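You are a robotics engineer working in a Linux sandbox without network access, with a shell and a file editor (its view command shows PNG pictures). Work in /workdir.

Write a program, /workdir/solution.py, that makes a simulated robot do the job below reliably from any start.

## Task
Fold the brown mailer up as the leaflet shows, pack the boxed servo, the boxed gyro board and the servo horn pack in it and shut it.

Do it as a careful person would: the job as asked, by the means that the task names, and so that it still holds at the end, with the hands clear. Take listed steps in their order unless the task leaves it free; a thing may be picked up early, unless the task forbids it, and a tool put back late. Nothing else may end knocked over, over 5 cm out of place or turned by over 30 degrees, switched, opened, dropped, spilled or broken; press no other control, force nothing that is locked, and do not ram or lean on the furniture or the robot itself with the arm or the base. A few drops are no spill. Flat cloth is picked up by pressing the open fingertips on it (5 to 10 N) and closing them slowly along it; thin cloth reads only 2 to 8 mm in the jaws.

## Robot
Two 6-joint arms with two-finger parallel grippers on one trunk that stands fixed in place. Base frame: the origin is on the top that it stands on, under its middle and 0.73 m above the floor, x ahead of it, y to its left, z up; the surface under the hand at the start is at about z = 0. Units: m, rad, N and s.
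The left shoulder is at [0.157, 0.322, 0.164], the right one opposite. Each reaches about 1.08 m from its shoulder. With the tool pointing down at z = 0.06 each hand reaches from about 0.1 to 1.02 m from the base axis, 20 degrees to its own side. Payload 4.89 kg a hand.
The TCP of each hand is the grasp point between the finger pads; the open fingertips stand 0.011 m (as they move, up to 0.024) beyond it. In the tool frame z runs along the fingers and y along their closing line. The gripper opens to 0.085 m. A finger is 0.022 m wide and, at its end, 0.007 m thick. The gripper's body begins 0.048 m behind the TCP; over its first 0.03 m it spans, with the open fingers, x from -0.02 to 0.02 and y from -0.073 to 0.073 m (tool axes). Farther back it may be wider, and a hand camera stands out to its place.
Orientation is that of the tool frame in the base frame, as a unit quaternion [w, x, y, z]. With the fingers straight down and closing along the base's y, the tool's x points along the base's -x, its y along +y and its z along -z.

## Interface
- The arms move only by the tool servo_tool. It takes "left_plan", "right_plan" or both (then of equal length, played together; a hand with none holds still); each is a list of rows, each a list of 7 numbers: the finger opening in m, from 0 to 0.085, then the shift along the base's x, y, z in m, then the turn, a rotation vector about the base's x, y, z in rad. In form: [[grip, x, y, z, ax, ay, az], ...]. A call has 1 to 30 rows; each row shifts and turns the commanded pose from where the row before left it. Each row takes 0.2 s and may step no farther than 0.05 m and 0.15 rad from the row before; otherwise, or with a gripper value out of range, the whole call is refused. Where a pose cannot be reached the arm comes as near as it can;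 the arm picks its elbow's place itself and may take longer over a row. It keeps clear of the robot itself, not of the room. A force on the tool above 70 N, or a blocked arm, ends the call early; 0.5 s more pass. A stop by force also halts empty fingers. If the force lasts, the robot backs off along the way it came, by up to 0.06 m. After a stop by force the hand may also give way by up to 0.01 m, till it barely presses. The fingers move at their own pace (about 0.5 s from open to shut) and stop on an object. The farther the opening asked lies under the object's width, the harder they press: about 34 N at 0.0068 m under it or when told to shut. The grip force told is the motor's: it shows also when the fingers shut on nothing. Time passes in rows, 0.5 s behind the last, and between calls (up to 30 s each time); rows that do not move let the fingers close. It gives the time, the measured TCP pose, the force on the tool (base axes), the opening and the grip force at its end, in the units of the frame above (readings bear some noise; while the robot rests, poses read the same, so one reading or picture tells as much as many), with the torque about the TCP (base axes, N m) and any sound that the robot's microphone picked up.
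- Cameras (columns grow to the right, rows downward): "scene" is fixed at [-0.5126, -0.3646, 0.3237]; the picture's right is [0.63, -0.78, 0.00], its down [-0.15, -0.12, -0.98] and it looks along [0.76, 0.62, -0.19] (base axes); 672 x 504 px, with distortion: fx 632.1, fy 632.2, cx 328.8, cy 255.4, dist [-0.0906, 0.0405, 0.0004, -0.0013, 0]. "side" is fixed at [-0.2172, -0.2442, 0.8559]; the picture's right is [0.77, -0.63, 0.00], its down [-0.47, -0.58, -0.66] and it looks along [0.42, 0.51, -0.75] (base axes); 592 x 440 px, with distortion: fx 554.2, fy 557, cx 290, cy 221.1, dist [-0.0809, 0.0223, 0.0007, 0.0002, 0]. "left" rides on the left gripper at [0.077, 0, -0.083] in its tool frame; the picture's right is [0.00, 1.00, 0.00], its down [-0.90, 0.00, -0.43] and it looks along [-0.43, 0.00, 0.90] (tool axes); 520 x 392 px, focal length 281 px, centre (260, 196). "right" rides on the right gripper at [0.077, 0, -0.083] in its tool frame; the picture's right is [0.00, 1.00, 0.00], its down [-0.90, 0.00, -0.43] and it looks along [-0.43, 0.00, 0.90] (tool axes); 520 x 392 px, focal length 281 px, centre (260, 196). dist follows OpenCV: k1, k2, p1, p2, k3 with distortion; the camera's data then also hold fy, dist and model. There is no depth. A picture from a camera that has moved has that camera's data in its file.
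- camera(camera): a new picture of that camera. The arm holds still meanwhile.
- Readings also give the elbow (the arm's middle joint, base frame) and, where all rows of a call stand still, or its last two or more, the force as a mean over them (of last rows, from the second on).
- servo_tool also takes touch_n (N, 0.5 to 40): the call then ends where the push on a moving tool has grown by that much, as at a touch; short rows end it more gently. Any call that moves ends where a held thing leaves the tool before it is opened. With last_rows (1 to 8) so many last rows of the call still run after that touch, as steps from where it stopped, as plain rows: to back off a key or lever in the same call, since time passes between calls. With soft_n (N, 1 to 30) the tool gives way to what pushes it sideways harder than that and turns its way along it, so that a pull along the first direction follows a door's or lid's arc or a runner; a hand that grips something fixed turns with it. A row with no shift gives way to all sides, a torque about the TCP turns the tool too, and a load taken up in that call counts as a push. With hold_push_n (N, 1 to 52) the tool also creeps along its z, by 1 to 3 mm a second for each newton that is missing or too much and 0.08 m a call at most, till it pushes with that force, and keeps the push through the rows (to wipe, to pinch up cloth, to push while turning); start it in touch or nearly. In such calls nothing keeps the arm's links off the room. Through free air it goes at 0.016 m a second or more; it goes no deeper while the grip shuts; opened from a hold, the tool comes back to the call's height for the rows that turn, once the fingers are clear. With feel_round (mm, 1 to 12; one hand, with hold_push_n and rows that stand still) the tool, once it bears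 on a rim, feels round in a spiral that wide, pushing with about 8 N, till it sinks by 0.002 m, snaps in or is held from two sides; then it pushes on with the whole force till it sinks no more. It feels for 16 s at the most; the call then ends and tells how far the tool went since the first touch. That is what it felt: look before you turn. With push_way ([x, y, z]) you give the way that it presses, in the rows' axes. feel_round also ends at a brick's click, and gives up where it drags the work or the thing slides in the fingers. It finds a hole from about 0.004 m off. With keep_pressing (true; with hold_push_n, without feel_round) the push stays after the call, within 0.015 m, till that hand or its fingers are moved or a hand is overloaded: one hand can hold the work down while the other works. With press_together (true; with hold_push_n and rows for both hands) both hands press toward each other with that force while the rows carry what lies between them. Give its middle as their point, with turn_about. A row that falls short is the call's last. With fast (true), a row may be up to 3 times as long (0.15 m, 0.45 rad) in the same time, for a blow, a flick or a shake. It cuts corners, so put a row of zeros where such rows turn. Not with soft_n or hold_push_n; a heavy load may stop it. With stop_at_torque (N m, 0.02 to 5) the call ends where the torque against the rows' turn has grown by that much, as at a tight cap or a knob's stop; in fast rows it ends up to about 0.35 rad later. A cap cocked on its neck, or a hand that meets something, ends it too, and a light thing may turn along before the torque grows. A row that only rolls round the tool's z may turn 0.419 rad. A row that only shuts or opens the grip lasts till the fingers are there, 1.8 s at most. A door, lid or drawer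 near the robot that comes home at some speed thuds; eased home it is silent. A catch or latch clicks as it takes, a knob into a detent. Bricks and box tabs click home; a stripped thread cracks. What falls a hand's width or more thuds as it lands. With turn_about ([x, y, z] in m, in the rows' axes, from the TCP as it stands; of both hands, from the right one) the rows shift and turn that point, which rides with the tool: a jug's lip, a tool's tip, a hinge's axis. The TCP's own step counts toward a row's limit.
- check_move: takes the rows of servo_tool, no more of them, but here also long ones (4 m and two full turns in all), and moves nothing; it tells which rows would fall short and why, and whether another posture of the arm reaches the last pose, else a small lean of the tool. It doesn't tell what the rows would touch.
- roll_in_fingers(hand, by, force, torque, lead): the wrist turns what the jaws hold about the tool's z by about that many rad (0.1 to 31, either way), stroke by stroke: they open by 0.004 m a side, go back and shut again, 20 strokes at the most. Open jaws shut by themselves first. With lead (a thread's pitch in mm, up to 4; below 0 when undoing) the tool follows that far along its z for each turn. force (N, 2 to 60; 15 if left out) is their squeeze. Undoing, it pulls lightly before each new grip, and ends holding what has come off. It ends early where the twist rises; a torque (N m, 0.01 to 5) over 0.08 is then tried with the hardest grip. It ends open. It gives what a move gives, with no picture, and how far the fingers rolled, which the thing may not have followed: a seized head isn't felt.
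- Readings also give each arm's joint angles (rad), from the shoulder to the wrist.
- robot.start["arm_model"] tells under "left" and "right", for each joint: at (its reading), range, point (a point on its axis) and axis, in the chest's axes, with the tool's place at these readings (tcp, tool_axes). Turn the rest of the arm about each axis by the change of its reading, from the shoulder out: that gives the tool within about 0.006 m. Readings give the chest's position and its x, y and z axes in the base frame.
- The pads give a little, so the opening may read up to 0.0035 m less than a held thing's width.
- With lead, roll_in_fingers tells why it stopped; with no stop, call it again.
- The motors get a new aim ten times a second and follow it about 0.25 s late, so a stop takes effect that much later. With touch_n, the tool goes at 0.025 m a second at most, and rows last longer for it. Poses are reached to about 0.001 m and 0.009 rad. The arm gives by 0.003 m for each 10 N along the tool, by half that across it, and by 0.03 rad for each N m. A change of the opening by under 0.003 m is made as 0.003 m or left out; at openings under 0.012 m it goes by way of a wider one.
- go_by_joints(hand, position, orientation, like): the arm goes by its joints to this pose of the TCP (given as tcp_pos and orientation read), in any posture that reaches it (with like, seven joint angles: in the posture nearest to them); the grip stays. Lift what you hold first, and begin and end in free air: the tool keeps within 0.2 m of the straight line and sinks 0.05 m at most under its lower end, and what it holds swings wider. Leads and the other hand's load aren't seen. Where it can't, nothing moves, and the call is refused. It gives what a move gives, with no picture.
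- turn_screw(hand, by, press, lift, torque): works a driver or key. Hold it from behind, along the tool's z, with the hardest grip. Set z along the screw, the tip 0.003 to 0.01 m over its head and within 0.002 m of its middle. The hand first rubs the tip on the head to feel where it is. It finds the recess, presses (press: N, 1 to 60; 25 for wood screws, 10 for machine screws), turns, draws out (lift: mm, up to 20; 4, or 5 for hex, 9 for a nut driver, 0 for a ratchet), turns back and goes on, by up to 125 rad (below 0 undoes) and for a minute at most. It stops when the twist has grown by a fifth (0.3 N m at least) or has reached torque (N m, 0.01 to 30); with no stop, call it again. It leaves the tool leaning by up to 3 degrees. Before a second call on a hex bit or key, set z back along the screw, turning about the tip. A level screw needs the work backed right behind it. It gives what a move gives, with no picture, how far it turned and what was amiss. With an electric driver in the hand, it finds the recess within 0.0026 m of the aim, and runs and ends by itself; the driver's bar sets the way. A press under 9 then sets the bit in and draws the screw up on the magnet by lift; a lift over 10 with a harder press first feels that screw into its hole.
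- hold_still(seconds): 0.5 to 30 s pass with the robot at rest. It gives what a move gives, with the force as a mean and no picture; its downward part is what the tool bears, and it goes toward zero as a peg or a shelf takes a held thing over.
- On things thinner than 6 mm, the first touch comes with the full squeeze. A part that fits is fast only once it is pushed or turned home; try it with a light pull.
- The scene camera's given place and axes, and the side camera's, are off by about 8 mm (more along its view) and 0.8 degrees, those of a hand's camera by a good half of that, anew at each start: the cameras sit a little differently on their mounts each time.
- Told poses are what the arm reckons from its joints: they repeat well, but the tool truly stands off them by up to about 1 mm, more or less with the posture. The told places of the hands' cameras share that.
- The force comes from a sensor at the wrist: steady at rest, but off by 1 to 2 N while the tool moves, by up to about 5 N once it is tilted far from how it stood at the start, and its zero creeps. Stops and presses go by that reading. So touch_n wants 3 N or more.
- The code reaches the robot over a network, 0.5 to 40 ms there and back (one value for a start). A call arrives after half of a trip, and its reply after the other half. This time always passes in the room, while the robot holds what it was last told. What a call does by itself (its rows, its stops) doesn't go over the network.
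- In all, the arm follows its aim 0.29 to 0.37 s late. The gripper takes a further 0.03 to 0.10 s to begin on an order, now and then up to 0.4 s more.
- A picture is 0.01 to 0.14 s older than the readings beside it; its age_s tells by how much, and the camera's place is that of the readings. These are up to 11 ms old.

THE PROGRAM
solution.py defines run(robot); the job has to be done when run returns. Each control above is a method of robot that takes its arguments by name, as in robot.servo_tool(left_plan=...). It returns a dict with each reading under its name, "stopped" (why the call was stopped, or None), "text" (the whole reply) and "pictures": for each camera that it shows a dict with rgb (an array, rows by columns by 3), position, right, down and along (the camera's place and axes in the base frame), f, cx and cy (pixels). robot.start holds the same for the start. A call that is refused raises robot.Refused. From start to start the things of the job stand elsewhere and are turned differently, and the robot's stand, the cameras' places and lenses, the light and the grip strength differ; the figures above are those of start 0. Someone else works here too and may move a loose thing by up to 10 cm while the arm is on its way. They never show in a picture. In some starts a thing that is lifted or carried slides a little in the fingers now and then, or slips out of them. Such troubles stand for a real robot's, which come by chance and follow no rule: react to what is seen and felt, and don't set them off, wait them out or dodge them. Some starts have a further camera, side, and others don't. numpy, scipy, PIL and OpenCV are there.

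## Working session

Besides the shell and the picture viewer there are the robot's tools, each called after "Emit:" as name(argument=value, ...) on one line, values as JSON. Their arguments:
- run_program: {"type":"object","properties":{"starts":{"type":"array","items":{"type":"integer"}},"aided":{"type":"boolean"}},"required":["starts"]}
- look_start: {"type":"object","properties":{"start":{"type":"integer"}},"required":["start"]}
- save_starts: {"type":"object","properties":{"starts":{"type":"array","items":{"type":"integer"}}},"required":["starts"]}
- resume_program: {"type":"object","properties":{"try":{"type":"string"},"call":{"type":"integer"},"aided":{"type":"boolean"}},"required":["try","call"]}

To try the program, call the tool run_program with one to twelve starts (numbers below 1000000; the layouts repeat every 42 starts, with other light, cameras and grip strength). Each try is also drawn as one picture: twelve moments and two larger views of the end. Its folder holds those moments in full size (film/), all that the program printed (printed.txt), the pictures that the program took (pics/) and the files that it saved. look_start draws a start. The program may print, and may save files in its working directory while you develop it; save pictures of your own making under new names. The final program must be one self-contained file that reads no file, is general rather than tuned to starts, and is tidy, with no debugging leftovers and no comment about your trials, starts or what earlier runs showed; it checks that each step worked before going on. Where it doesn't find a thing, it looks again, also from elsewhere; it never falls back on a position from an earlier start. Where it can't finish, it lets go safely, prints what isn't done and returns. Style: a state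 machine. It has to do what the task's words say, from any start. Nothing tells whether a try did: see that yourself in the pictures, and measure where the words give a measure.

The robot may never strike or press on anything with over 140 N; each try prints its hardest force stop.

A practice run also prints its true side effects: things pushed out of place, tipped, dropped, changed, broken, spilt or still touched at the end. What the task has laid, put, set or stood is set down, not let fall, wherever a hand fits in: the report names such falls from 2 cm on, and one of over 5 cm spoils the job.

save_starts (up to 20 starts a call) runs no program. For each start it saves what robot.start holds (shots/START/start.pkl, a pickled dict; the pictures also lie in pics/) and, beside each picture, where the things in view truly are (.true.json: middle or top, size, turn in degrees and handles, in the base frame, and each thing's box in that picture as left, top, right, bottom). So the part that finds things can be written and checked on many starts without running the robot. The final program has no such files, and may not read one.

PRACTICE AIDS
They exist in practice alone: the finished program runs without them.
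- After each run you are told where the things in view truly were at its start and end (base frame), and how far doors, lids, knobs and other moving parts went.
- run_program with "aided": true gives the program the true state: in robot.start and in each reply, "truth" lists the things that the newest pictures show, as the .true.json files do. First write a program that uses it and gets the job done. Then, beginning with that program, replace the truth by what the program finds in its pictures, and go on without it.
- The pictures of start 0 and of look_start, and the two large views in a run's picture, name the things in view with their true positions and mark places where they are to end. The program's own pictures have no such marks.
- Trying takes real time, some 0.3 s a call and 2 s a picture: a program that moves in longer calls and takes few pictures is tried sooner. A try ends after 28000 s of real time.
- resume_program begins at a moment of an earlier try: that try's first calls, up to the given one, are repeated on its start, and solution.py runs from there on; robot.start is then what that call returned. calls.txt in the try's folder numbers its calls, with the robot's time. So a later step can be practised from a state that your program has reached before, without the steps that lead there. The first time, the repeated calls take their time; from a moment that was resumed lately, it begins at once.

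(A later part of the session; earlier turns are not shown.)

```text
truly, at the start (base frame, m): brown mailer middle [0.273, -0.339, 0.002], turned 113.0 degrees; boxed servo middle [0.251, -0.571, 0.01], turned -2.0 degrees; brown mailer inside top [0.269, -0.34, 0.003], turned 113.0 degrees; boxed gyro board middle [0.125, -0.029, 0.009], turned 72.0 degrees; servo horn pack middle [0.048, -0.206, 0.009], turned 113.0 degrees; brown mailer right front ear middle [0.309, -0.199, 0.002], turned to -0.0 degrees (shut 90.0, open 0.0); brown mailer front wall middle [0.354, -0.305, 0.002], turned to 0.0 degrees (shut 90.0, open 0.0); brown mailer right wall top middle [0.212, -0.191, 0.002], turned to 0.0 degrees (shut 90.0, open 0.0); brown mailer right inner wall middle [0.198, -0.16, 0.002], turned to 0.0 degrees (shut 90.0, open 0.0); brown mailer right outer wall middle [0.225, -0.223, 0.002], turned to -0.0 degrees (shut 90.0, open 0.0); brown mailer left inner wall middle [0.347, -0.518, 0.002], turned to 0.0 degrees (shut 90.0, open 0.0); brown mailer left wall top middle [0.334, -0.486, 0.002], turned to 0.0 degrees (shut 90.0, open 0.0); brown mailer left back ear middle [0.237, -0.478, 0.002], turned to 0.0 degrees (shut 90.0, open 0.0); brown mailer left lid wing middle [0.152, -0.503, 0.002], turned to 0.0 degrees (shut 90.0, open 0.0); brown mailer left outer wall middle [0.321, -0.454, 0.002], turned to -0.0 degrees (shut 90.0, open 0.0); brown mailer left front ear middle [0.397, -0.412, 0.002], turned to -0.0 degrees (shut 90.0, open 0.0)
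truly, at the end (base frame, m): brown mailer middle [0.279, -0.04, 0.002], turned -45.0 degrees; boxed servo middle [0.401, 0.442, 0.01], turned -92.0 degrees; brown mailer inside top [0.282, -0.037, 0.003], turned -45.0 degrees; boxed gyro board middle [0.161, -0.638, 0.009], turned -18.0 degrees; servo horn pack middle [0.41, 0.345, 0.009], turned 161.0 degrees
truly, parts that move: brown mailer right front ear turns from 90 (shut) to 0 (open) degrees: -0 at the start, -11.3 to 157.1 on the way, 89.5 at the end; brown mailer front wall turns from 90 (shut) to 0 (open) degrees: 0 at the start, 0 to 140.4 on the way, 82.5 at the end; brown mailer right wall top turns from 90 (shut) to 0 (open) degrees: 0 at the start, -0.1 to 69.9 on the way, 36.3 at the end; brown mailer right inner wall turns from 90 (shut) to 0 (open) degrees: 0 at the start, -0.1 to 122.9 on the way, 73.4 at the end; brown mailer right outer wall turns from 90 (shut) to 0 (open) degrees: -0 at the start, -0 to 90.5 on the way, 51.8 at the end; brown mailer left inner wall turns from 90 (shut) to 0 (open) degrees: 0 at the start, 0 to 0.3 on the way, -0 at the end; brown mailer left wall top turns from 90 (shut) to 0 (open) degrees: 0 at the start, -0.1 to 1.1 on the way, -0 at the end; brown mailer left back ear turns from 90 (shut) to 0 (open) degrees: 0 at the start, -24.7 to 157.5 on the way, 91.5 at the end
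search
place_blank
  the servo horn pack lies out of this grasp's reach
recover
place_blank
place_blank
raise_front
raise_back
  the servo horn pack has slipped out
recover
seek servo horn pack
raise_back
  the servo horn pack is not in the fingers
recover
seek servo horn pack
raise_back
raise_back
press_back
fold_ear left back
fold_ear right back
fold_ear right front
fold_ear left front
  the mailer is not where it was
recover
fold_ear left front
lift_side right
right_back right
right_back right
right_back right
roll_side right
right_back right
right_back right
right_back right
roll_side right
right_back right
right_back right
right_back right
roll_side right
right_back right
right_back right
right_back right
roll_side right
right_back right
right_back right
right_back right
roll_side right
The mailer is not finished: the step 'right_back right' does not work. Done so far: back.

start 239: the program ran to its end; ended at 1878 s after 624 calls; force stops 0; side effects: none; picture: runs/073_start239/film.png
truly, at the start (base frame, m): brown mailer middle [0.272, -0.537, 0.002], turned 68.0 degrees; boxed servo middle [0.095, -0.758, 0.01], turned -16.0 degrees; brown mailer inside top [0.268, -0.536, 0.003], turned 68.0 degrees; boxed gyro board middle [0.395, -0.214, 0.009], turned 90.0 degrees; brown mailer left inner wall middle [0.201, -0.718, 0.002], turned to 0.0 degrees (shut 90.0, open 0.0); brown mailer left wall top middle [0.213, -0.686, 0.002], turned to 0.0 degrees (shut 90.0, open 0.0); brown mailer left outer wall middle [0.226, -0.654, 0.002], turned to -0.0 degrees (shut 90.0, open 0.0); brown mailer left back ear middle [0.149, -0.612, 0.002], turned to 0.0 degrees (shut 90.0, open 0.0); brown mailer left front ear middle [0.31, -0.676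, 0.002], turned to -0.0 degrees (shut 90.0, open 0.0); brown mailer left lid wing middle [0.071, -0.571, 0.002], turned to 0.0 degrees (shut 90.0, open 0.0); brown mailer back wall middle [0.19, -0.505, 0.002], turned to -0.0 degrees (shut 90.0, open 0.0); brown mailer right inner wall middle [0.343, -0.357, 0.002], turned to 0.0 degrees (shut 90.0, open 0.0); brown mailer front wall middle [0.353, -0.569, 0.002], turned to 0.0 degrees (shut 90.0, open 0.0); brown mailer lid middle [0.109, -0.473, 0.002], turned to -0.0 degrees (shut 90.0, open 0.0); brown mailer right wall top middle [0.33, -0.389, 0.002], turned to 0.0 degrees (shut 90.0, open 0.0)
truly, at the end (base frame, m): brown mailer middle [0.361, -0.159, 0.002], turned 90.0 degrees; boxed servo middle [0.365, -0.106, 0.013], turned -180.0 degrees; brown mailer inside top [0.357, -0.159, 0.003], turned 90.0 degrees; boxed gyro board middle [0.364, -0.212, 0.012], turned -1.0 degrees
truly, parts that move: brown mailer left inner wall turns from 90 (shut) to 0 (open) degrees: 0 at the start, -0.1 to 110.3 on the way, 96.5 at the end; brown mailer left wall top turns from 90 (shut) to 0 (open) degrees: 0 at the start, 0 to 83.7 on the way, 82.8 at the end; brown mailer left outer wall turns from 90 (shut) to 0 (open) degrees: -0 at the start, -0 to 90.5 on the way, 89.6 at the end; brown mailer left back ear turns from 90 (shut) to 0 (open) degrees: 0 at the start, -36.2 to 156.6 on the way, 89.5 at the end; brown mailer left front ear turns from 90 (shut) to 0 (open) degrees: -0 at the start, -16.9 to 159.8 on the way, 89.5 at the end; brown mailer left lid wing turns from 90 (shut) to 0 (open) degrees: 0 at the start, 0 to 159.1 on the way, 93.9 at the end; brown mailer back wall turns from 90 (shut) to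 0 (open) degrees: -0 at the start, -0.1 to 150.5 on the way, 91.1 at the end; brown mailer right inner wall turns from 90 (shut) to 0 (open) degrees: 0 at the start, 0 to 108.7 on the way, 89.4 at the end
search
place_blank
place_blank
place_blank
raise_front
raise_back
raise_back
press_back
fold_ear right back
fold_ear right front
fold_ear left back
fold_ear left front
lift_side left
right_back left
right_back left
right_back left
roll_side left
lift_side right
roll_side right
pack boxed servo
pack boxed gyro board
pack servo horn pack
fold_wing left
fold_wing right
bend_flap
shut_lid
The mailer is packed and shut.

start 245: the program ran to its end; ended at 1734 s after 558 calls; force stops 0; side effects: none; picture: runs/073_start245/film.png
truly, at the start (base frame, m): brown mailer middle [0.229, -0.433, 0.002], turned 104.0 degrees; boxed servo middle [0.094, -0.681, 0.01], turned 111.0 degrees; brown mailer inside top [0.225, -0.434, 0.003], turned 104.0 degrees; boxed gyro board middle [0.167, -0.161, 0.009], turned 142.0 degrees; servo horn pack middle [0.339, -0.218, 0.009], turned 79.0 degrees; brown mailer left inner wall middle [0.275, -0.622, 0.002], turned to 0.0 degrees (shut 90.0, open 0.0); brown mailer left wall top middle [0.267, -0.588, 0.002], turned to 0.0 degrees (shut 90.0, open 0.0); brown mailer left outer wall middle [0.259, -0.554, 0.002], turned to -0.0 degrees (shut 90.0, open 0.0); brown mailer left back ear middle [0.172, -0.565, 0.002], turned to 0.0 degrees (shut 90.0, open 0.0); brown mailer left front ear middle [0.34, -0.524, 0.002], turned to -0.0 degrees (shut 90.0, open 0.0); brown mailer left lid wing middle [0.084, -0.577, 0.002], turned to 0.0 degrees (shut 90.0, open 0.0)
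truly, at the end (base frame, m): brown mailer middle [0.24, 0.079, 0.002], turned -44.0 degrees; boxed servo middle [0.272, 0.043, 0.013], turned 46.0 degrees; brown mailer inside top [0.243, 0.082, 0.003], turned -44.0 degrees; boxed gyro board middle [0.201, 0.113, 0.012], turned -137.0 degrees; servo horn pack middle [0.237, 0.08, 0.012], turned -133.0 degrees
truly, parts that move: brown mailer left inner wall turns from 90 (shut) to 0 (open) degrees: 0 at the start, 0 to 103.3 on the way, 91.8 at the end; brown mailer left wall top turns from 90 (shut) to 0 (open) degrees: 0 at the start, -0.2 to 88.4 on the way, 87.5 at the end; brown mailer left outer wall turns from 90 (shut) to 0 (open) degrees: -0 at the start, -1.2 to 90.5 on the way, 89.6 at the end; brown mailer left back ear turns from 90 (shut) to 0 (open) degrees: 0 at the start, -45 to 156 on the way, 89.5 at the end; brown mailer left front ear turns from 90 (shut) to 0 (open) degrees: -0 at the start, -9.6 to 157.6 on the way, 89.5 at the end; brown mailer left lid wing turns from 90 (shut) to 0 (open) degrees: 0 at the start, 0 to 156.5 on the way, 92.5 at the end; brown mailer tuck flap turns from 90 (shut) to 0 (open) degrees: -0 at the start, -0 to 112.8 on the way, 88.3 at the end; brown mailer lid turns from 90 (shut) to 0 (open) degrees: -0 at the start, -11.7 to 91.3 on the way, 91.3 at the end
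search
place_blank
  the servo horn pack has slipped out
recover
seek servo horn pack
place_blank
place_blank
raise_front
raise_back
raise_back
press_back
fold_ear left back
fold_ear left front
fold_ear right back
fold_ear right front
lift_side left
right_back left
roll_side left
lift_side right
roll_side right
pack boxed servo
pack boxed gyro board
pack servo horn pack
fold_wing right
fold_wing left
bend_flap
shut_lid
The mailer is packed and shut.

start 234: the program ran to its end; ended at 2304 s after 685 calls; force stops 0; side effects: none; picture: runs/073_start234/film.png
truly, at the start (base frame, m): brown mailer middle [0.04, 0.225, 0.002], turned -77.0 degrees; boxed servo middle [0.316, 0.412, 0.01], turned 167.0 degrees; brown mailer inside top [0.044, 0.226, 0.003], turned -77.0 degrees; boxed gyro board middle [0.25, 0.076, 0.009], turned -117.0 degrees; servo horn pack middle [0.217, -0.062, 0.009], turned 133.0 degrees; mailer leaflet middle [0.534, 0.141, 0.133], turned -81.0 degrees; brown mailer right lid wing middle [0.234, 0.162, 0.002], turned to 0.0 degrees (shut 90.0, open 0.0); brown mailer right back ear middle [0.151, 0.133, 0.002], turned to 0.0 degrees (shut 90.0, open 0.0); brown mailer tuck flap middle [0.29, 0.283, 0.002], turned to -0.0 degrees (shut 90.0, open 0.0); door lever middle [0.772, 0.861, 0.291], turned to -0.0 degrees (shut 0.0, open 40.0); brown mailer lid middle [0.21, 0.265, 0.002], turned to -0.0 degrees (shut 90.0, open 0.0); brown mailer right inner wall middle [0.084, 0.036, 0.002], turned to 0.0 degrees (shut 90.0, open 0.0); brown mailer right outer wall middle [0.069, 0.103, 0.002], turned to -0.0 degrees (shut 90.0, open 0.0)
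truly, at the end (base frame, m): brown mailer middle [0.321, -0.001, 0.002], turned -75.0 degrees; brown mailer inside top [0.325, 0.001, 0.003], turned -75.0 degrees; boxed gyro board middle [0.308, 0.048, 0.012], turned 13.0 degrees; servo horn pack middle [0.32, 0.001, 0.012], turned -165.0 degrees
truly, parts that move: brown mailer right lid wing turns from 90 (shut) to 0 (open) degrees: 0 at the start, 0 to 159.1 on the way, 93.6 at the end; brown mailer right back ear turns from 90 (shut) to 0 (open) degrees: 0 at the start, -33.6 to 155.8 on the way, 89.5 at the end; brown mailer tuck flap turns from 90 (shut) to 0 (open) degrees: -0 at the start, -0.2 to 113.1 on the way, 88.3 at the end; door lever turns from 0 (shut) to 40 (open) degrees: -0 at the start, -0 to -0 on the way, -0 at the end; brown mailer lid turns from 90 (shut) to 0 (open) degrees: -0 at the start, -11.2 to 91.3 on the way, 91.3 at the end; brown mailer right inner wall turns from 90 (shut) to 0 (open) degrees: 0 at the start, 0 to 109.2 on the way, 88 at the end; brown mailer right outer wall turns from 90 (shut) to 0 (open) degrees: -0 at the start, -0.2 to 90.4 on the way, 89.6 at the end; brown mailer left inner wall turns from 90 (shut) to 0 (open) degrees: 0 at the start, -0.1 to 100.5 on the way, 88.5 at the end
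search
place_blank
  the boxed servo is not in the fingers
recover
seek boxed servo
place_blank
place_blank
place_blank
place_blank
place_blank
place_blank
place_blank
place_blank
raise_front
raise_back
raise_back
press_back
fold_ear left back
fold_ear left front
fold_ear right back
fold_ear right front
lift_side right
right_back right
roll_side right
lift_side left
roll_side left
pack boxed servo
pack boxed gyro board
pack servo horn pack
fold_wing left
fold_wing right
bend_flap
shut_lid
The mailer is packed and shut.

start 242: the program ran to its end; ended at 1419 s after 362 calls; force stops 0; side effects: none; picture: runs/073_start242/film.png
truly, at the start (base frame, m): brown mailer middle [0.013, 0.213, 0.002], turned -81.0 degrees; boxed servo middle [0.261, 0.444, 0.01], turned -115.0 degrees; brown mailer inside top [0.017, 0.214, 0.003], turned -81.0 degrees; boxed gyro board middle [0.294, 0.072, 0.009], turned 2.0 degrees; servo horn pack middle [0.222, -0.069, 0.009], turned 97.0 degrees; mailer leaflet middle [0.461, 0.086, 0.133], turned -89.0 degrees; light switch rocker middle [0.684, 0.4, 0.463], turned to 7.0 degrees (shut -7.0, open 7.0); brown mailer right lid wing middle [0.203, 0.138, 0.002], turned to 0.0 degrees (shut 90.0, open 0.0); brown mailer tuck flap middle [0.267, 0.256, 0.002], turned to -0.0 degrees (shut 90.0, open 0.0); brown mailer left lid wing middle [0.168, 0.346, 0.002], turned to 0.0 degrees (shut 90.0, open 0.0); brown mailer lid middle [0.185, 0.242, 0.002], turned to -0.0 degrees (shut 90.0, open 0.0); brown mailer right back ear middle [0.118, 0.114, 0.002], turned to 0.0 degrees (shut 90.0, open 0.0); door lever middle [0.722, 0.811, 0.291], turned to -0.0 degrees (shut 0.0, open 40.0)
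truly, at the end (base frame, m): brown mailer middle [0.321, -0.24, 0.002], turned 135.0 degrees; boxed servo middle [0.261, 0.444, 0.01], turned -115.0 degrees; brown mailer inside top [0.318, -0.243, 0.003], turned 135.0 degrees; boxed gyro board middle [0.52, 0.48, 0.009], turned 2.0 degrees; servo horn pack middle [0.4, -0.639, 0.009], turned 100.0 degrees; light switch rocker middle [0.684, 0.4, 0.463], turned to 7.0 degrees (shut -7.0, open 7.0); brown mailer tuck flap middle [0.252, -0.308, 0.198], turned to 1.1 degrees (shut 90.0, open 0.0)
truly, parts that move: light switch rocker turns from -7 (shut) to 7 (open) degrees: 7 at the start, 7 to 7 on the way, 7 at the end; brown mailer right lid wing turns from 90 (shut) to 0 (open) degrees: 0 at the start, 0 to 0.1 on the way, 0 at the end; brown mailer tuck flap turns from 90 (shut) to 0 (open) degrees: -0 at the start, -0 to 4.5 on the way, 1.1 at the end; brown mailer left lid wing turns from 90 (shut) to 0 (open) degrees: 0 at the start, 0 to 1.4 on the way, 1.1 at the end; brown mailer lid turns from 90 (shut) to 0 (open) degrees: -0 at the start, -0.1 to 13.6 on the way, 0.3 at the end; brown mailer right back ear turns from 90 (shut) to 0 (open) degrees: 0 at the start, -32.8 to 0.1 on the way, -13.3 at the end; door lever turns from 0 (shut) to 40 (open) degrees: -0 at the start, -0 to -0 on the way, -0 at the end; brown mailer left inner wall turns from 90 (shut) to 0 (open) degrees: 0 at the start, 0 to 0 on the way, -0 at the end
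search
place_blank
place_blank
place_blank
place_blank
place_blank
place_blank
place_blank
place_blank
raise_front
raise_back
raise_back
press_back
fold_ear left back
fold_ear left front
fold_ear right back
  there is no free way for the right hand
recover
fold_ear right back
  there is no free way for the right hand
recover
shift_mailer
  there is no free way for the right hand
recover
fold_ear right back
  there is no free way for the right hand
recover
shift_mailer
  there is no free way for the right hand
recover
shift_mailer
  there is no free way for the right hand
recover
shift_mailer
  there is no free way for the right hand
recover
shift_mailer
  there is no free way for the right hand
recover
shift_mailer
  there is no free way for the right hand
recover
The mailer is not finished: the step 'shift_mailer' does not work. Done so far: back.

start 250: the program ran to its end; ended at 1995 s after 624 calls; force stops 0; side effects: none; picture: runs/073_start250/film.png
truly, at the start (base frame, m): brown mailer middle [0.108, 0.224, 0.002], turned -99.0 degrees; boxed servo middle [0.279, 0.401, 0.01], turned 111.0 degrees; brown mailer inside top [0.112, 0.223, 0.003], turned -99.0 degrees; boxed gyro board middle [0.203, -0.077, 0.009], turned 148.0 degrees; servo horn pack middle [0.406, -0.06, 0.009], turned 91.0 degrees; mailer leaflet middle [0.566, 0.074, 0.133], turned -97.0 degrees; brown mailer tuck flap middle [0.362, 0.182, 0.002], turned to -0.0 degrees (shut 90.0, open 0.0); brown mailer right lid wing middle [0.263, 0.092, 0.002], turned to 0.0 degrees (shut 90.0, open 0.0); brown mailer lid middle [0.28, 0.196, 0.002], turned to -0.0 degrees (shut 90.0, open 0.0); brown mailer left lid wing middle [0.297, 0.3, 0.002], turned to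 0.0 degrees (shut 90.0, open 0.0); brown mailer left back ear middle [0.212, 0.323, 0.002], turned to 0.0 degrees (shut 90.0, open 0.0); brown mailer left inner wall middle [0.139, 0.415, 0.002], turned to 0.0 degrees (shut 90.0, open 0.0); brown mailer right back ear middle [0.175, 0.096, 0.002], turned to 0.0 degrees (shut 90.0, open 0.0); brown mailer left wall top middle [0.133, 0.382, 0.002], turned to 0.0 degrees (shut 90.0, open 0.0); brown mailer back wall middle [0.195, 0.21, 0.002], turned to -0.0 degrees (shut 90.0, open 0.0); brown mailer left outer wall middle [0.128, 0.347, 0.002], turned to -0.0 degrees (shut 90.0, open 0.0)
truly, at the end (base frame, m): brown mailer middle [0.363, 0.001, 0.002], turned -106.0 degrees; boxed servo middle [0.344, -0.048, 0.013], turned 165.0 degrees; brown mailer inside top [0.367, 0.0, 0.003], turned -106.0 degrees; boxed gyro board middle [0.376, 0.052, 0.012], turned -17.0 degrees; servo horn pack middle [0.36, 0.006, 0.012], turned 164.0 degrees; light switch rocker middle [0.734, 0.35, 0.463], turned to 7.0 degrees (shut -7.0, open 7.0)
truly, parts that move: brown mailer tuck flap turns from 90 (shut) to 0 (open) degrees: -0 at the start, -0.1 to 114.5 on the way, 88.1 at the end; brown mailer right lid wing turns from 90 (shut) to 0 (open) degrees: 0 at the start, 0 to 160.6 on the way, 94.6 at the end; brown mailer lid turns from 90 (shut) to 0 (open) degrees: -0 at the start, -11 to 91.5 on the way, 91.4 at the end; brown mailer left lid wing turns from 90 (shut) to 0 (open) degrees: 0 at the start, -8.1 to 157.1 on the way, 92.6 at the end; brown mailer left back ear turns from 90 (shut) to 0 (open) degrees: 0 at the start, -36 to 155.9 on the way, 89.5 at the end; brown mailer left inner wall turns from 90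 (shut) to 0 (open) degrees: 0 at the start, -0.1 to 110 on the way, 89.3 at the end; brown mailer right back ear turns from 90 (shut) to 0 (open) degrees: 0 at the start, -36 to 156.4 on the way, 89.5 at the end; brown mailer left wall top turns from 90 (shut) to 0 (open) degrees: 0 at the start, 0 to 91.3 on the way, 90 at the end
search
place_blank
place_blank
place_blank
place_blank
place_blank
raise_front
raise_back
raise_back
press_back
fold_ear right back
fold_ear right front
fold_ear left back
fold_ear left front
lift_side right
right_back right
right_back right
right_back right
roll_side right
lift_side left
roll_side left
pack boxed servo
pack boxed gyro board
pack servo horn pack
fold_wing left
fold_wing right
bend_flap
shut_lid
The mailer is packed and shut.

start 213: the program ran to its end; ended at 2293 s after 736 calls; force stops 2, the hardest at 70 N; side effects: none; picture: runs/073_start213/film.png
truly, at the start (base frame, m): brown mailer middle [0.068, 0.2, 0.002], turned -87.0 degrees; boxed servo middle [0.208, 0.425, 0.01], turned 121.0 degrees; brown mailer inside top [0.072, 0.2, 0.003], turned -87.0 degrees; boxed gyro board middle [0.004, -0.085, 0.009], turned -3.0 degrees; servo horn pack middle [0.266, 0.006, 0.009], turned 7.0 degrees; mailer leaflet middle [0.472, 0.178, 0.133], turned -88.0 degrees; brown mailer left lid wing middle [0.237, 0.314, 0.002], turned to 0.0 degrees (shut 90.0, open 0.0); brown mailer tuck flap middle [0.325, 0.213, 0.002], turned to -0.0 degrees (shut 90.0, open 0.0); brown mailer lid middle [0.242, 0.209, 0.002], turned to -0.0 degrees (shut 90.0, open 0.0); brown mailer left back ear middle [0.149, 0.319, 0.002], turned to 0.0 degrees (shut 90.0, open 0.0); brown mailer back wall middle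 [0.156, 0.204, 0.002], turned to -0.0 degrees (shut 90.0, open 0.0); brown mailer right lid wing middle [0.248, 0.104, 0.002], turned to 0.0 degrees (shut 90.0, open 0.0)
truly, at the end (base frame, m): brown mailer middle [0.36, -0.321, 0.002], turned 15.0 degrees; boxed servo middle [0.412, -0.311, 0.013], turned -76.0 degrees; brown mailer inside top [0.359, -0.317, 0.003], turned 15.0 degrees; boxed gyro board middle [0.311, -0.335, 0.012], turned -75.0 degrees; servo horn pack middle [0.357, -0.321, 0.012], turned -75.0 degrees
truly, parts that move: brown mailer left lid wing turns from 90 (shut) to 0 (open) degrees: 0 at the start, 0 to 170.6 on the way, 89.5 at the end; brown mailer tuck flap turns from 90 (shut) to 0 (open) degrees: -0 at the start, -0 to 115.2 on the way, 88.2 at the end; brown mailer lid turns from 90 (shut) to 0 (open) degrees: -0 at the start, -12.7 to 91.4 on the way, 91.4 at the end; brown mailer left back ear turns from 90 (shut) to 0 (open) degrees: 0 at the start, -29.6 to 157.4 on the way, 89.5 at the end; brown mailer back wall turns from 90 (shut) to 0 (open) degrees: -0 at the start, -0.1 to 148.8 on the way, 91 at the end; brown mailer right lid wing turns from 90 (shut) to 0 (open) degrees: 0 at the start, 0 to 160.4 on the way, 94.3 at the end; brown mailer right back ear turns from 90 (shut) to 0 (open) degrees: 0 at the start, -29.6 to 153.7 on the way, 89.5 at the end; brown mailer right inner wall turns from 90 (shut) to 0 (open) degrees: 0 at the start, -0.1 to 110.4 on the way, 95 at the end
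search
place_blank
place_blank
place_blank
place_blank
place_blank
place_blank
raise_front
raise_back
raise_back
press_back
fold_ear left back
fold_ear right back
  the right arm met something on its way
recover
fold_ear left front
fold_ear right back
  the right hand was stopped
recover
fold_ear right back
fold_ear right front
lift_side right
right_back right
right_back right
right_back right
roll_side right
lift_side left
roll_side left
pack boxed servo
pack boxed servo
pack boxed gyro board
pack servo horn pack
fold_wing right
fold_wing left
  the mailer is not where it was
recover
fold_wing left
bend_flap
shut_lid
The mailer is packed and shut.

start 217: the program ran to its end; ended at 1656 s after 559 calls; force stops 0; side effects: none; picture: runs/073_start217/film.png
truly, at the start (base frame, m): brown mailer middle [0.06, 0.19, 0.002], turned -106.0 degrees; boxed servo middle [0.232, 0.433, 0.01], turned -74.0 degrees; brown mailer inside top [0.064, 0.189, 0.003], turned -106.0 degrees; boxed gyro board middle [0.141, -0.032, 0.009], turned -126.0 degrees; servo horn pack middle [0.262, -0.059, 0.009], turned -81.0 degrees; light switch rocker middle [0.734, 0.45, 0.463], turned to 7.0 degrees (shut -7.0, open 7.0); mailer leaflet middle [0.515, 0.342, 0.133], turned -91.0 degrees; brown mailer tuck flap middle [0.307, 0.117, 0.002], turned to -0.0 degrees (shut 90.0, open 0.0); brown mailer right lid wing middle [0.198, 0.04, 0.002], turned to 0.0 degrees (shut 90.0, open 0.0); brown mailer lid middle [0.227, 0.141, 0.002], turned to -0.0 degrees (shut 90.0, open 0.0); door lever middle [0.772, 0.861, 0.291], turned to -0.0 degrees (shut 0.0, open 40.0); brown mailer left lid wing middle [0.257, 0.242, 0.002], turned to 0.0 degrees (shut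 90.0, open 0.0); brown mailer back wall middle [0.145, 0.165, 0.002], turned to -0.0 degrees (shut 90.0, open 0.0); brown mailer right back ear middle [0.111, 0.055, 0.002], turned to 0.0 degrees (shut 90.0, open 0.0)
truly, at the end (base frame, m): brown mailer middle [0.364, -0.082, 0.002], turned 105.0 degrees; boxed servo middle [0.353, -0.035, 0.013], turned 15.0 degrees; brown mailer inside top [0.36, -0.083, 0.003], turned 105.0 degrees; boxed gyro board middle [0.379, -0.131, 0.012], turned 12.0 degrees; servo horn pack middle [0.369, -0.083, 0.012], turned -165.0 degrees; light switch rocker middle [0.734, 0.45, 0.463], turned to 7.0 degrees (shut -7.0, open 7.0)
truly, parts that move: light switch rocker turns from -7 (shut) to 7 (open) degrees: 7 at the start, 7 to 7 on the way, 7 at the end; brown mailer tuck flap turns from 90 (shut) to 0 (open) degrees: -0 at the start, -0 to 115.5 on the way, 88.2 at the end; brown mailer right lid wing turns from 90 (shut) to 0 (open) degrees: 0 at the start, 0 to 159.1 on the way, 93.6 at the end; brown mailer lid turns from 90 (shut) to 0 (open) degrees: -0 at the start, -10.7 to 91.4 on the way, 91.4 at the end; door lever turns from 0 (shut) to 40 (open) degrees: -0 at the start, -0 to -0 on the way, -0 at the end; brown mailer left lid wing turns from 90 (shut) to 0 (open) degrees: 0 at the start, -0.1 to 157.1 on the way, 92.6 at the end; brown mailer back wall turns from 90 (shut) to 0 (open) degrees: -0 at the start, -0.1 to 151.5 on the way, 91 at the end; brown mailer right back ear turns from 90 (shut) to 0 (open) degrees: 0 at the start, -40.1 to 154.1 on the way, 89.5 at the end
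search
place_blank
place_blank
place_blank
place_blank
raise_front
raise_back
press_back
fold_ear left back
fold_ear left front
fold_ear right back
fold_ear right front
lift_side left
right_back left
right_back left
roll_side left
lift_side right
roll_side right
pack boxed servo
pack boxed gyro board
pack servo horn pack
fold_wing right
fold_wing left
bend_flap
shut_lid
The mailer is packed and shut.

start 236: the program ran to its end; ended at 1817 s after 598 calls; force stops 0; side effects: none; picture: runs/073_start236/film.png
truly, at the start (base frame, m): brown mailer middle [0.059, 0.181, 0.002], turned -79.0 degrees; boxed servo middle [0.351, 0.525, 0.01], turned 48.0 degrees; brown mailer inside top [0.063, 0.182, 0.003], turned -79.0 degrees; boxed gyro board middle [0.368, 0.025, 0.009], turned -175.0 degrees; servo horn pack middle [0.236, -0.01, 0.009], turned 84.0 degrees; mailer leaflet middle [0.521, 0.334, 0.133], turned -92.0 degrees; brown mailer left lid wing middle [0.211, 0.318, 0.002], turned to 0.0 degrees (shut 90.0, open 0.0); brown mailer tuck flap middle [0.312, 0.231, 0.002], turned to -0.0 degrees (shut 90.0, open 0.0); brown mailer right lid wing middle [0.251, 0.112, 0.002], turned to 0.0 degrees (shut 90.0, open 0.0); brown mailer left back ear middle [0.123, 0.311, 0.002], turned to 0.0 degrees (shut 90.0, open 0.0); brown mailer lid middle [0.231, 0.215, 0.002], turned to -0.0 degrees (shut 90.0, open 0.0); brown mailer left inner wall middle [0.022, 0.372, 0.002], turned to 0.0 degrees (shut 90.0, open 0.0); brown mailer right back ear middle [0.166, 0.085, 0.002], turned to 0.0 degrees (shut 90.0, open 0.0); brown mailer left wall top middle [0.029, 0.338, 0.002], turned to 0.0 degrees (shut 90.0, open 0.0); brown mailer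 back wall middle [0.146, 0.198, 0.002], turned to -0.0 degrees (shut 90.0, open 0.0); brown mailer left outer wall middle [0.036, 0.304, 0.002], turned to -0.0 degrees (shut 90.0, open 0.0)
truly, at the end (base frame, m): brown mailer middle [0.363, -0.083, 0.002], turned 105.0 degrees; brown mailer inside top [0.359, -0.084, 0.003], turned 105.0 degrees; boxed gyro board middle [0.379, -0.133, 0.012], turned -167.0 degrees; servo horn pack middle [0.364, -0.086, 0.012], turned 15.0 degrees; light switch rocker middle [0.734, 0.45, 0.463], turned to 7.0 degrees (shut -7.0, open 7.0)
truly, parts that move: brown mailer left lid wing turns from 90 (shut) to 0 (open) degrees: 0 at the start, 0 to 158.1 on the way, 93 at the end; brown mailer tuck flap turns from 90 (shut) to 0 (open) degrees: -0 at the start, -0 to 114.4 on the way, 88.2 at the end; brown mailer right lid wing turns from 90 (shut) to 0 (open) degrees: 0 at the start, 0 to 158 on the way, 92.9 at the end; brown mailer left back ear turns from 90 (shut) to 0 (open) degrees: 0 at the start, -43.1 to 153.1 on the way, 89.5 at the end; brown mailer lid turns from 90 (shut) to 0 (open) degrees: -0 at the start, -8.8 to 91.4 on the way, 91.4 at the end; brown mailer left inner wall turns from 90 (shut) to 0 (open) degrees: 0 at the start, 0 to 108.4 on the way, 92.2 at the end; brown mailer right back ear turns from 90 (shut) to 0 (open) degrees: 0 at the start, -43.1 to 156.1 on the way, 89.5 at the end; brown mailer left wall top turns from 90 (shut) to 0 (open) degrees: 0 at the start, 0 to 87.9 on the way, 87.1 at the end
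search
place_blank
place_blank
place_blank
place_blank
place_blank
raise_front
raise_back
raise_back
press_back
fold_ear left back
fold_ear left front
fold_ear right back
fold_ear right front
lift_side left
right_back left
right_back left
roll_side left
lift_side right
roll_side right
pack boxed servo
pack boxed gyro board
pack servo horn pack
fold_wing right
fold_wing left
bend_flap
shut_lid
The mailer is packed and shut.
```

```bash
cd /workdir && ls runs | tail -15 && wc -l solution.py parts/*.py && python3 exp/verify.py 073; cat mock.sh
```

```text
070_start192
071_start192
072_start208
073_start211
073_start213
073_start214
073_start217
073_start221
073_start230
073_start234
073_start236
073_start239
073_start242
073_start245
073_start250
  2750 solution.py
   259 parts/p1_geometry.py
   365 parts/p2_arms.py
   506 parts/p3_strokes.py
   294 parts/p4_fit.py
    91 parts/p5_pictures.py
   133 parts/p6_room.py
   286 parts/p7_find.py
    99 parts/p8_eyes.py
   380 parts/p9_work.py
   337 parts/pa_job.py
  5500 total
#!/bin/bash
# builds a copy without dev files and runs the mock on it in the background
cd /workdir; mkdir -p /tmp/mk; cat parts/p[1-9a-c]_*.py > /tmp/mk/solution.py
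OMP_NUM_THREADS=1 nohup nice -n 15 python3 exp/mock.py "$@" > /tmp/mock_all.txt 2>&1 &
```

```bash
cd /workdir && cat runs/073_start230/printed.txt | cut -c1-220 | head -80; echo ------; cat runs/073_start242/printed.txt | cut -c1-220 | head -60; ls runs/073_start230 runs/073_start230/pics | head -150
```

```text
search
place_blank
  the servo horn pack lies out of this grasp's reach
recover
place_blank
place_blank
raise_front
raise_back
  the servo horn pack has slipped out
recover
seek servo horn pack
raise_back
  the servo horn pack is not in the fingers
recover
seek servo horn pack
raise_back
raise_back
press_back
fold_ear left back
fold_ear right back
fold_ear right front
fold_ear left front
  the mailer is not where it was
recover
fold_ear left front
lift_side right
right_back right
right_back right
right_back right
roll_side right
right_back right
right_back right
right_back right
roll_side right
right_back right
right_back right
right_back right
roll_side right
right_back right
right_back right
right_back right
roll_side right
right_back right
right_back right
right_back right
roll_side right
The mailer is not finished: the step 'right_back right' does not work. Done so far: back.
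------
search
place_blank
place_blank
place_blank
place_blank
place_blank
place_blank
place_blank
place_blank
raise_front
raise_back
raise_back
press_back
fold_ear left back
fold_ear left front
fold_ear right back
  there is no free way for the right hand
recover
fold_ear right back
  there is no free way for the right hand
recover
shift_mailer
  there is no free way for the right hand
recover
fold_ear right back
  there is no free way for the right hand
recover
shift_mailer
  there is no free way for the right hand
recover
shift_mailer
  there is no free way for the right hand
recover
shift_mailer
  there is no free way for the right hand
recover
shift_mailer
  there is no free way for the right hand
recover
shift_mailer
  there is no free way for the right hand
recover
The mailer is not finished: the step 'shift_mailer' does not work. Done so far: back.
runs/073_start230:
calls.txt
film
film.png
pics
printed.txt
solution.py

runs/073_start230/pics:
000_left.json
000_left.png
000_right.json
000_right.png
000_scene.json
000_scene.png
000_side.json
000_side.png
006_right.json
006_right.png
009_right.json
009_right.png
012_right.json
012_right.png
014_right.json
014_right.png
018_right.json
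018_right.png
020_right.json
020_right.png
023_right.json
023_right.png
025_right.json
025_right.png
030_left.json
030_left.png
032_left.json
032_left.png
035_left.json
035_left.png
037_left.json
037_left.png
040_left.json
040_left.png
042_left.json
042_left.png
045_left.json
045_left.png
047_left.json
047_left.png
052_right.json
052_right.png
054_right.json
054_right.png
057_right.json
057_right.png
059_right.json
059_right.png
073_right.json
073_right.png
096_right.json
096_right.png
099_right.json
099_right.png
107_right.json
107_right.png
109_right.json
109_right.png
128_left.json
128_left.png
133_right.json
133_right.png
135_right.json
135_right.png
138_right.json
138_right.png
144_right.json
144_right.png
147_right.json
147_right.png
149_right.json
149_right.png
152_right.json
152_right.png
154_right.json
154_right.png
157_right.json
157_right.png
163_right.json
163_right.png
165_right.json
165_right.png
168_right.json
168_right.png
170_right.json
170_right.png
172_right.json
172_right.png
175_right.json
175_right.png
190_left.json
190_left.png
197_left.json
197_left.png
214_right.json
214_right.png
216_right.json
216_right.png
219_right.json
219_right.png
224_left.json
224_left.png
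231_left.json
231_left.png
244_right.json
244_right.png
246_right.json
246_right.png
248_right.json
248_right.png
258_right.json
258_right.png
260_right.json
260_right.png
263_right.json
263_right.png
269_left.json
269_left.png
278_right.json
278_right.png
291_left.json
291_left.png
293_left.json
293_left.png
296_left.json
296_left.png
303_right.json
303_right.png
318_left.json
318_left.png
326_right.json
326_right.png
338_left.json
338_left.png
340_left.json
340_left.png
343_left.json
343_left.png
351_left.json
351_left.png
353_left.json
```

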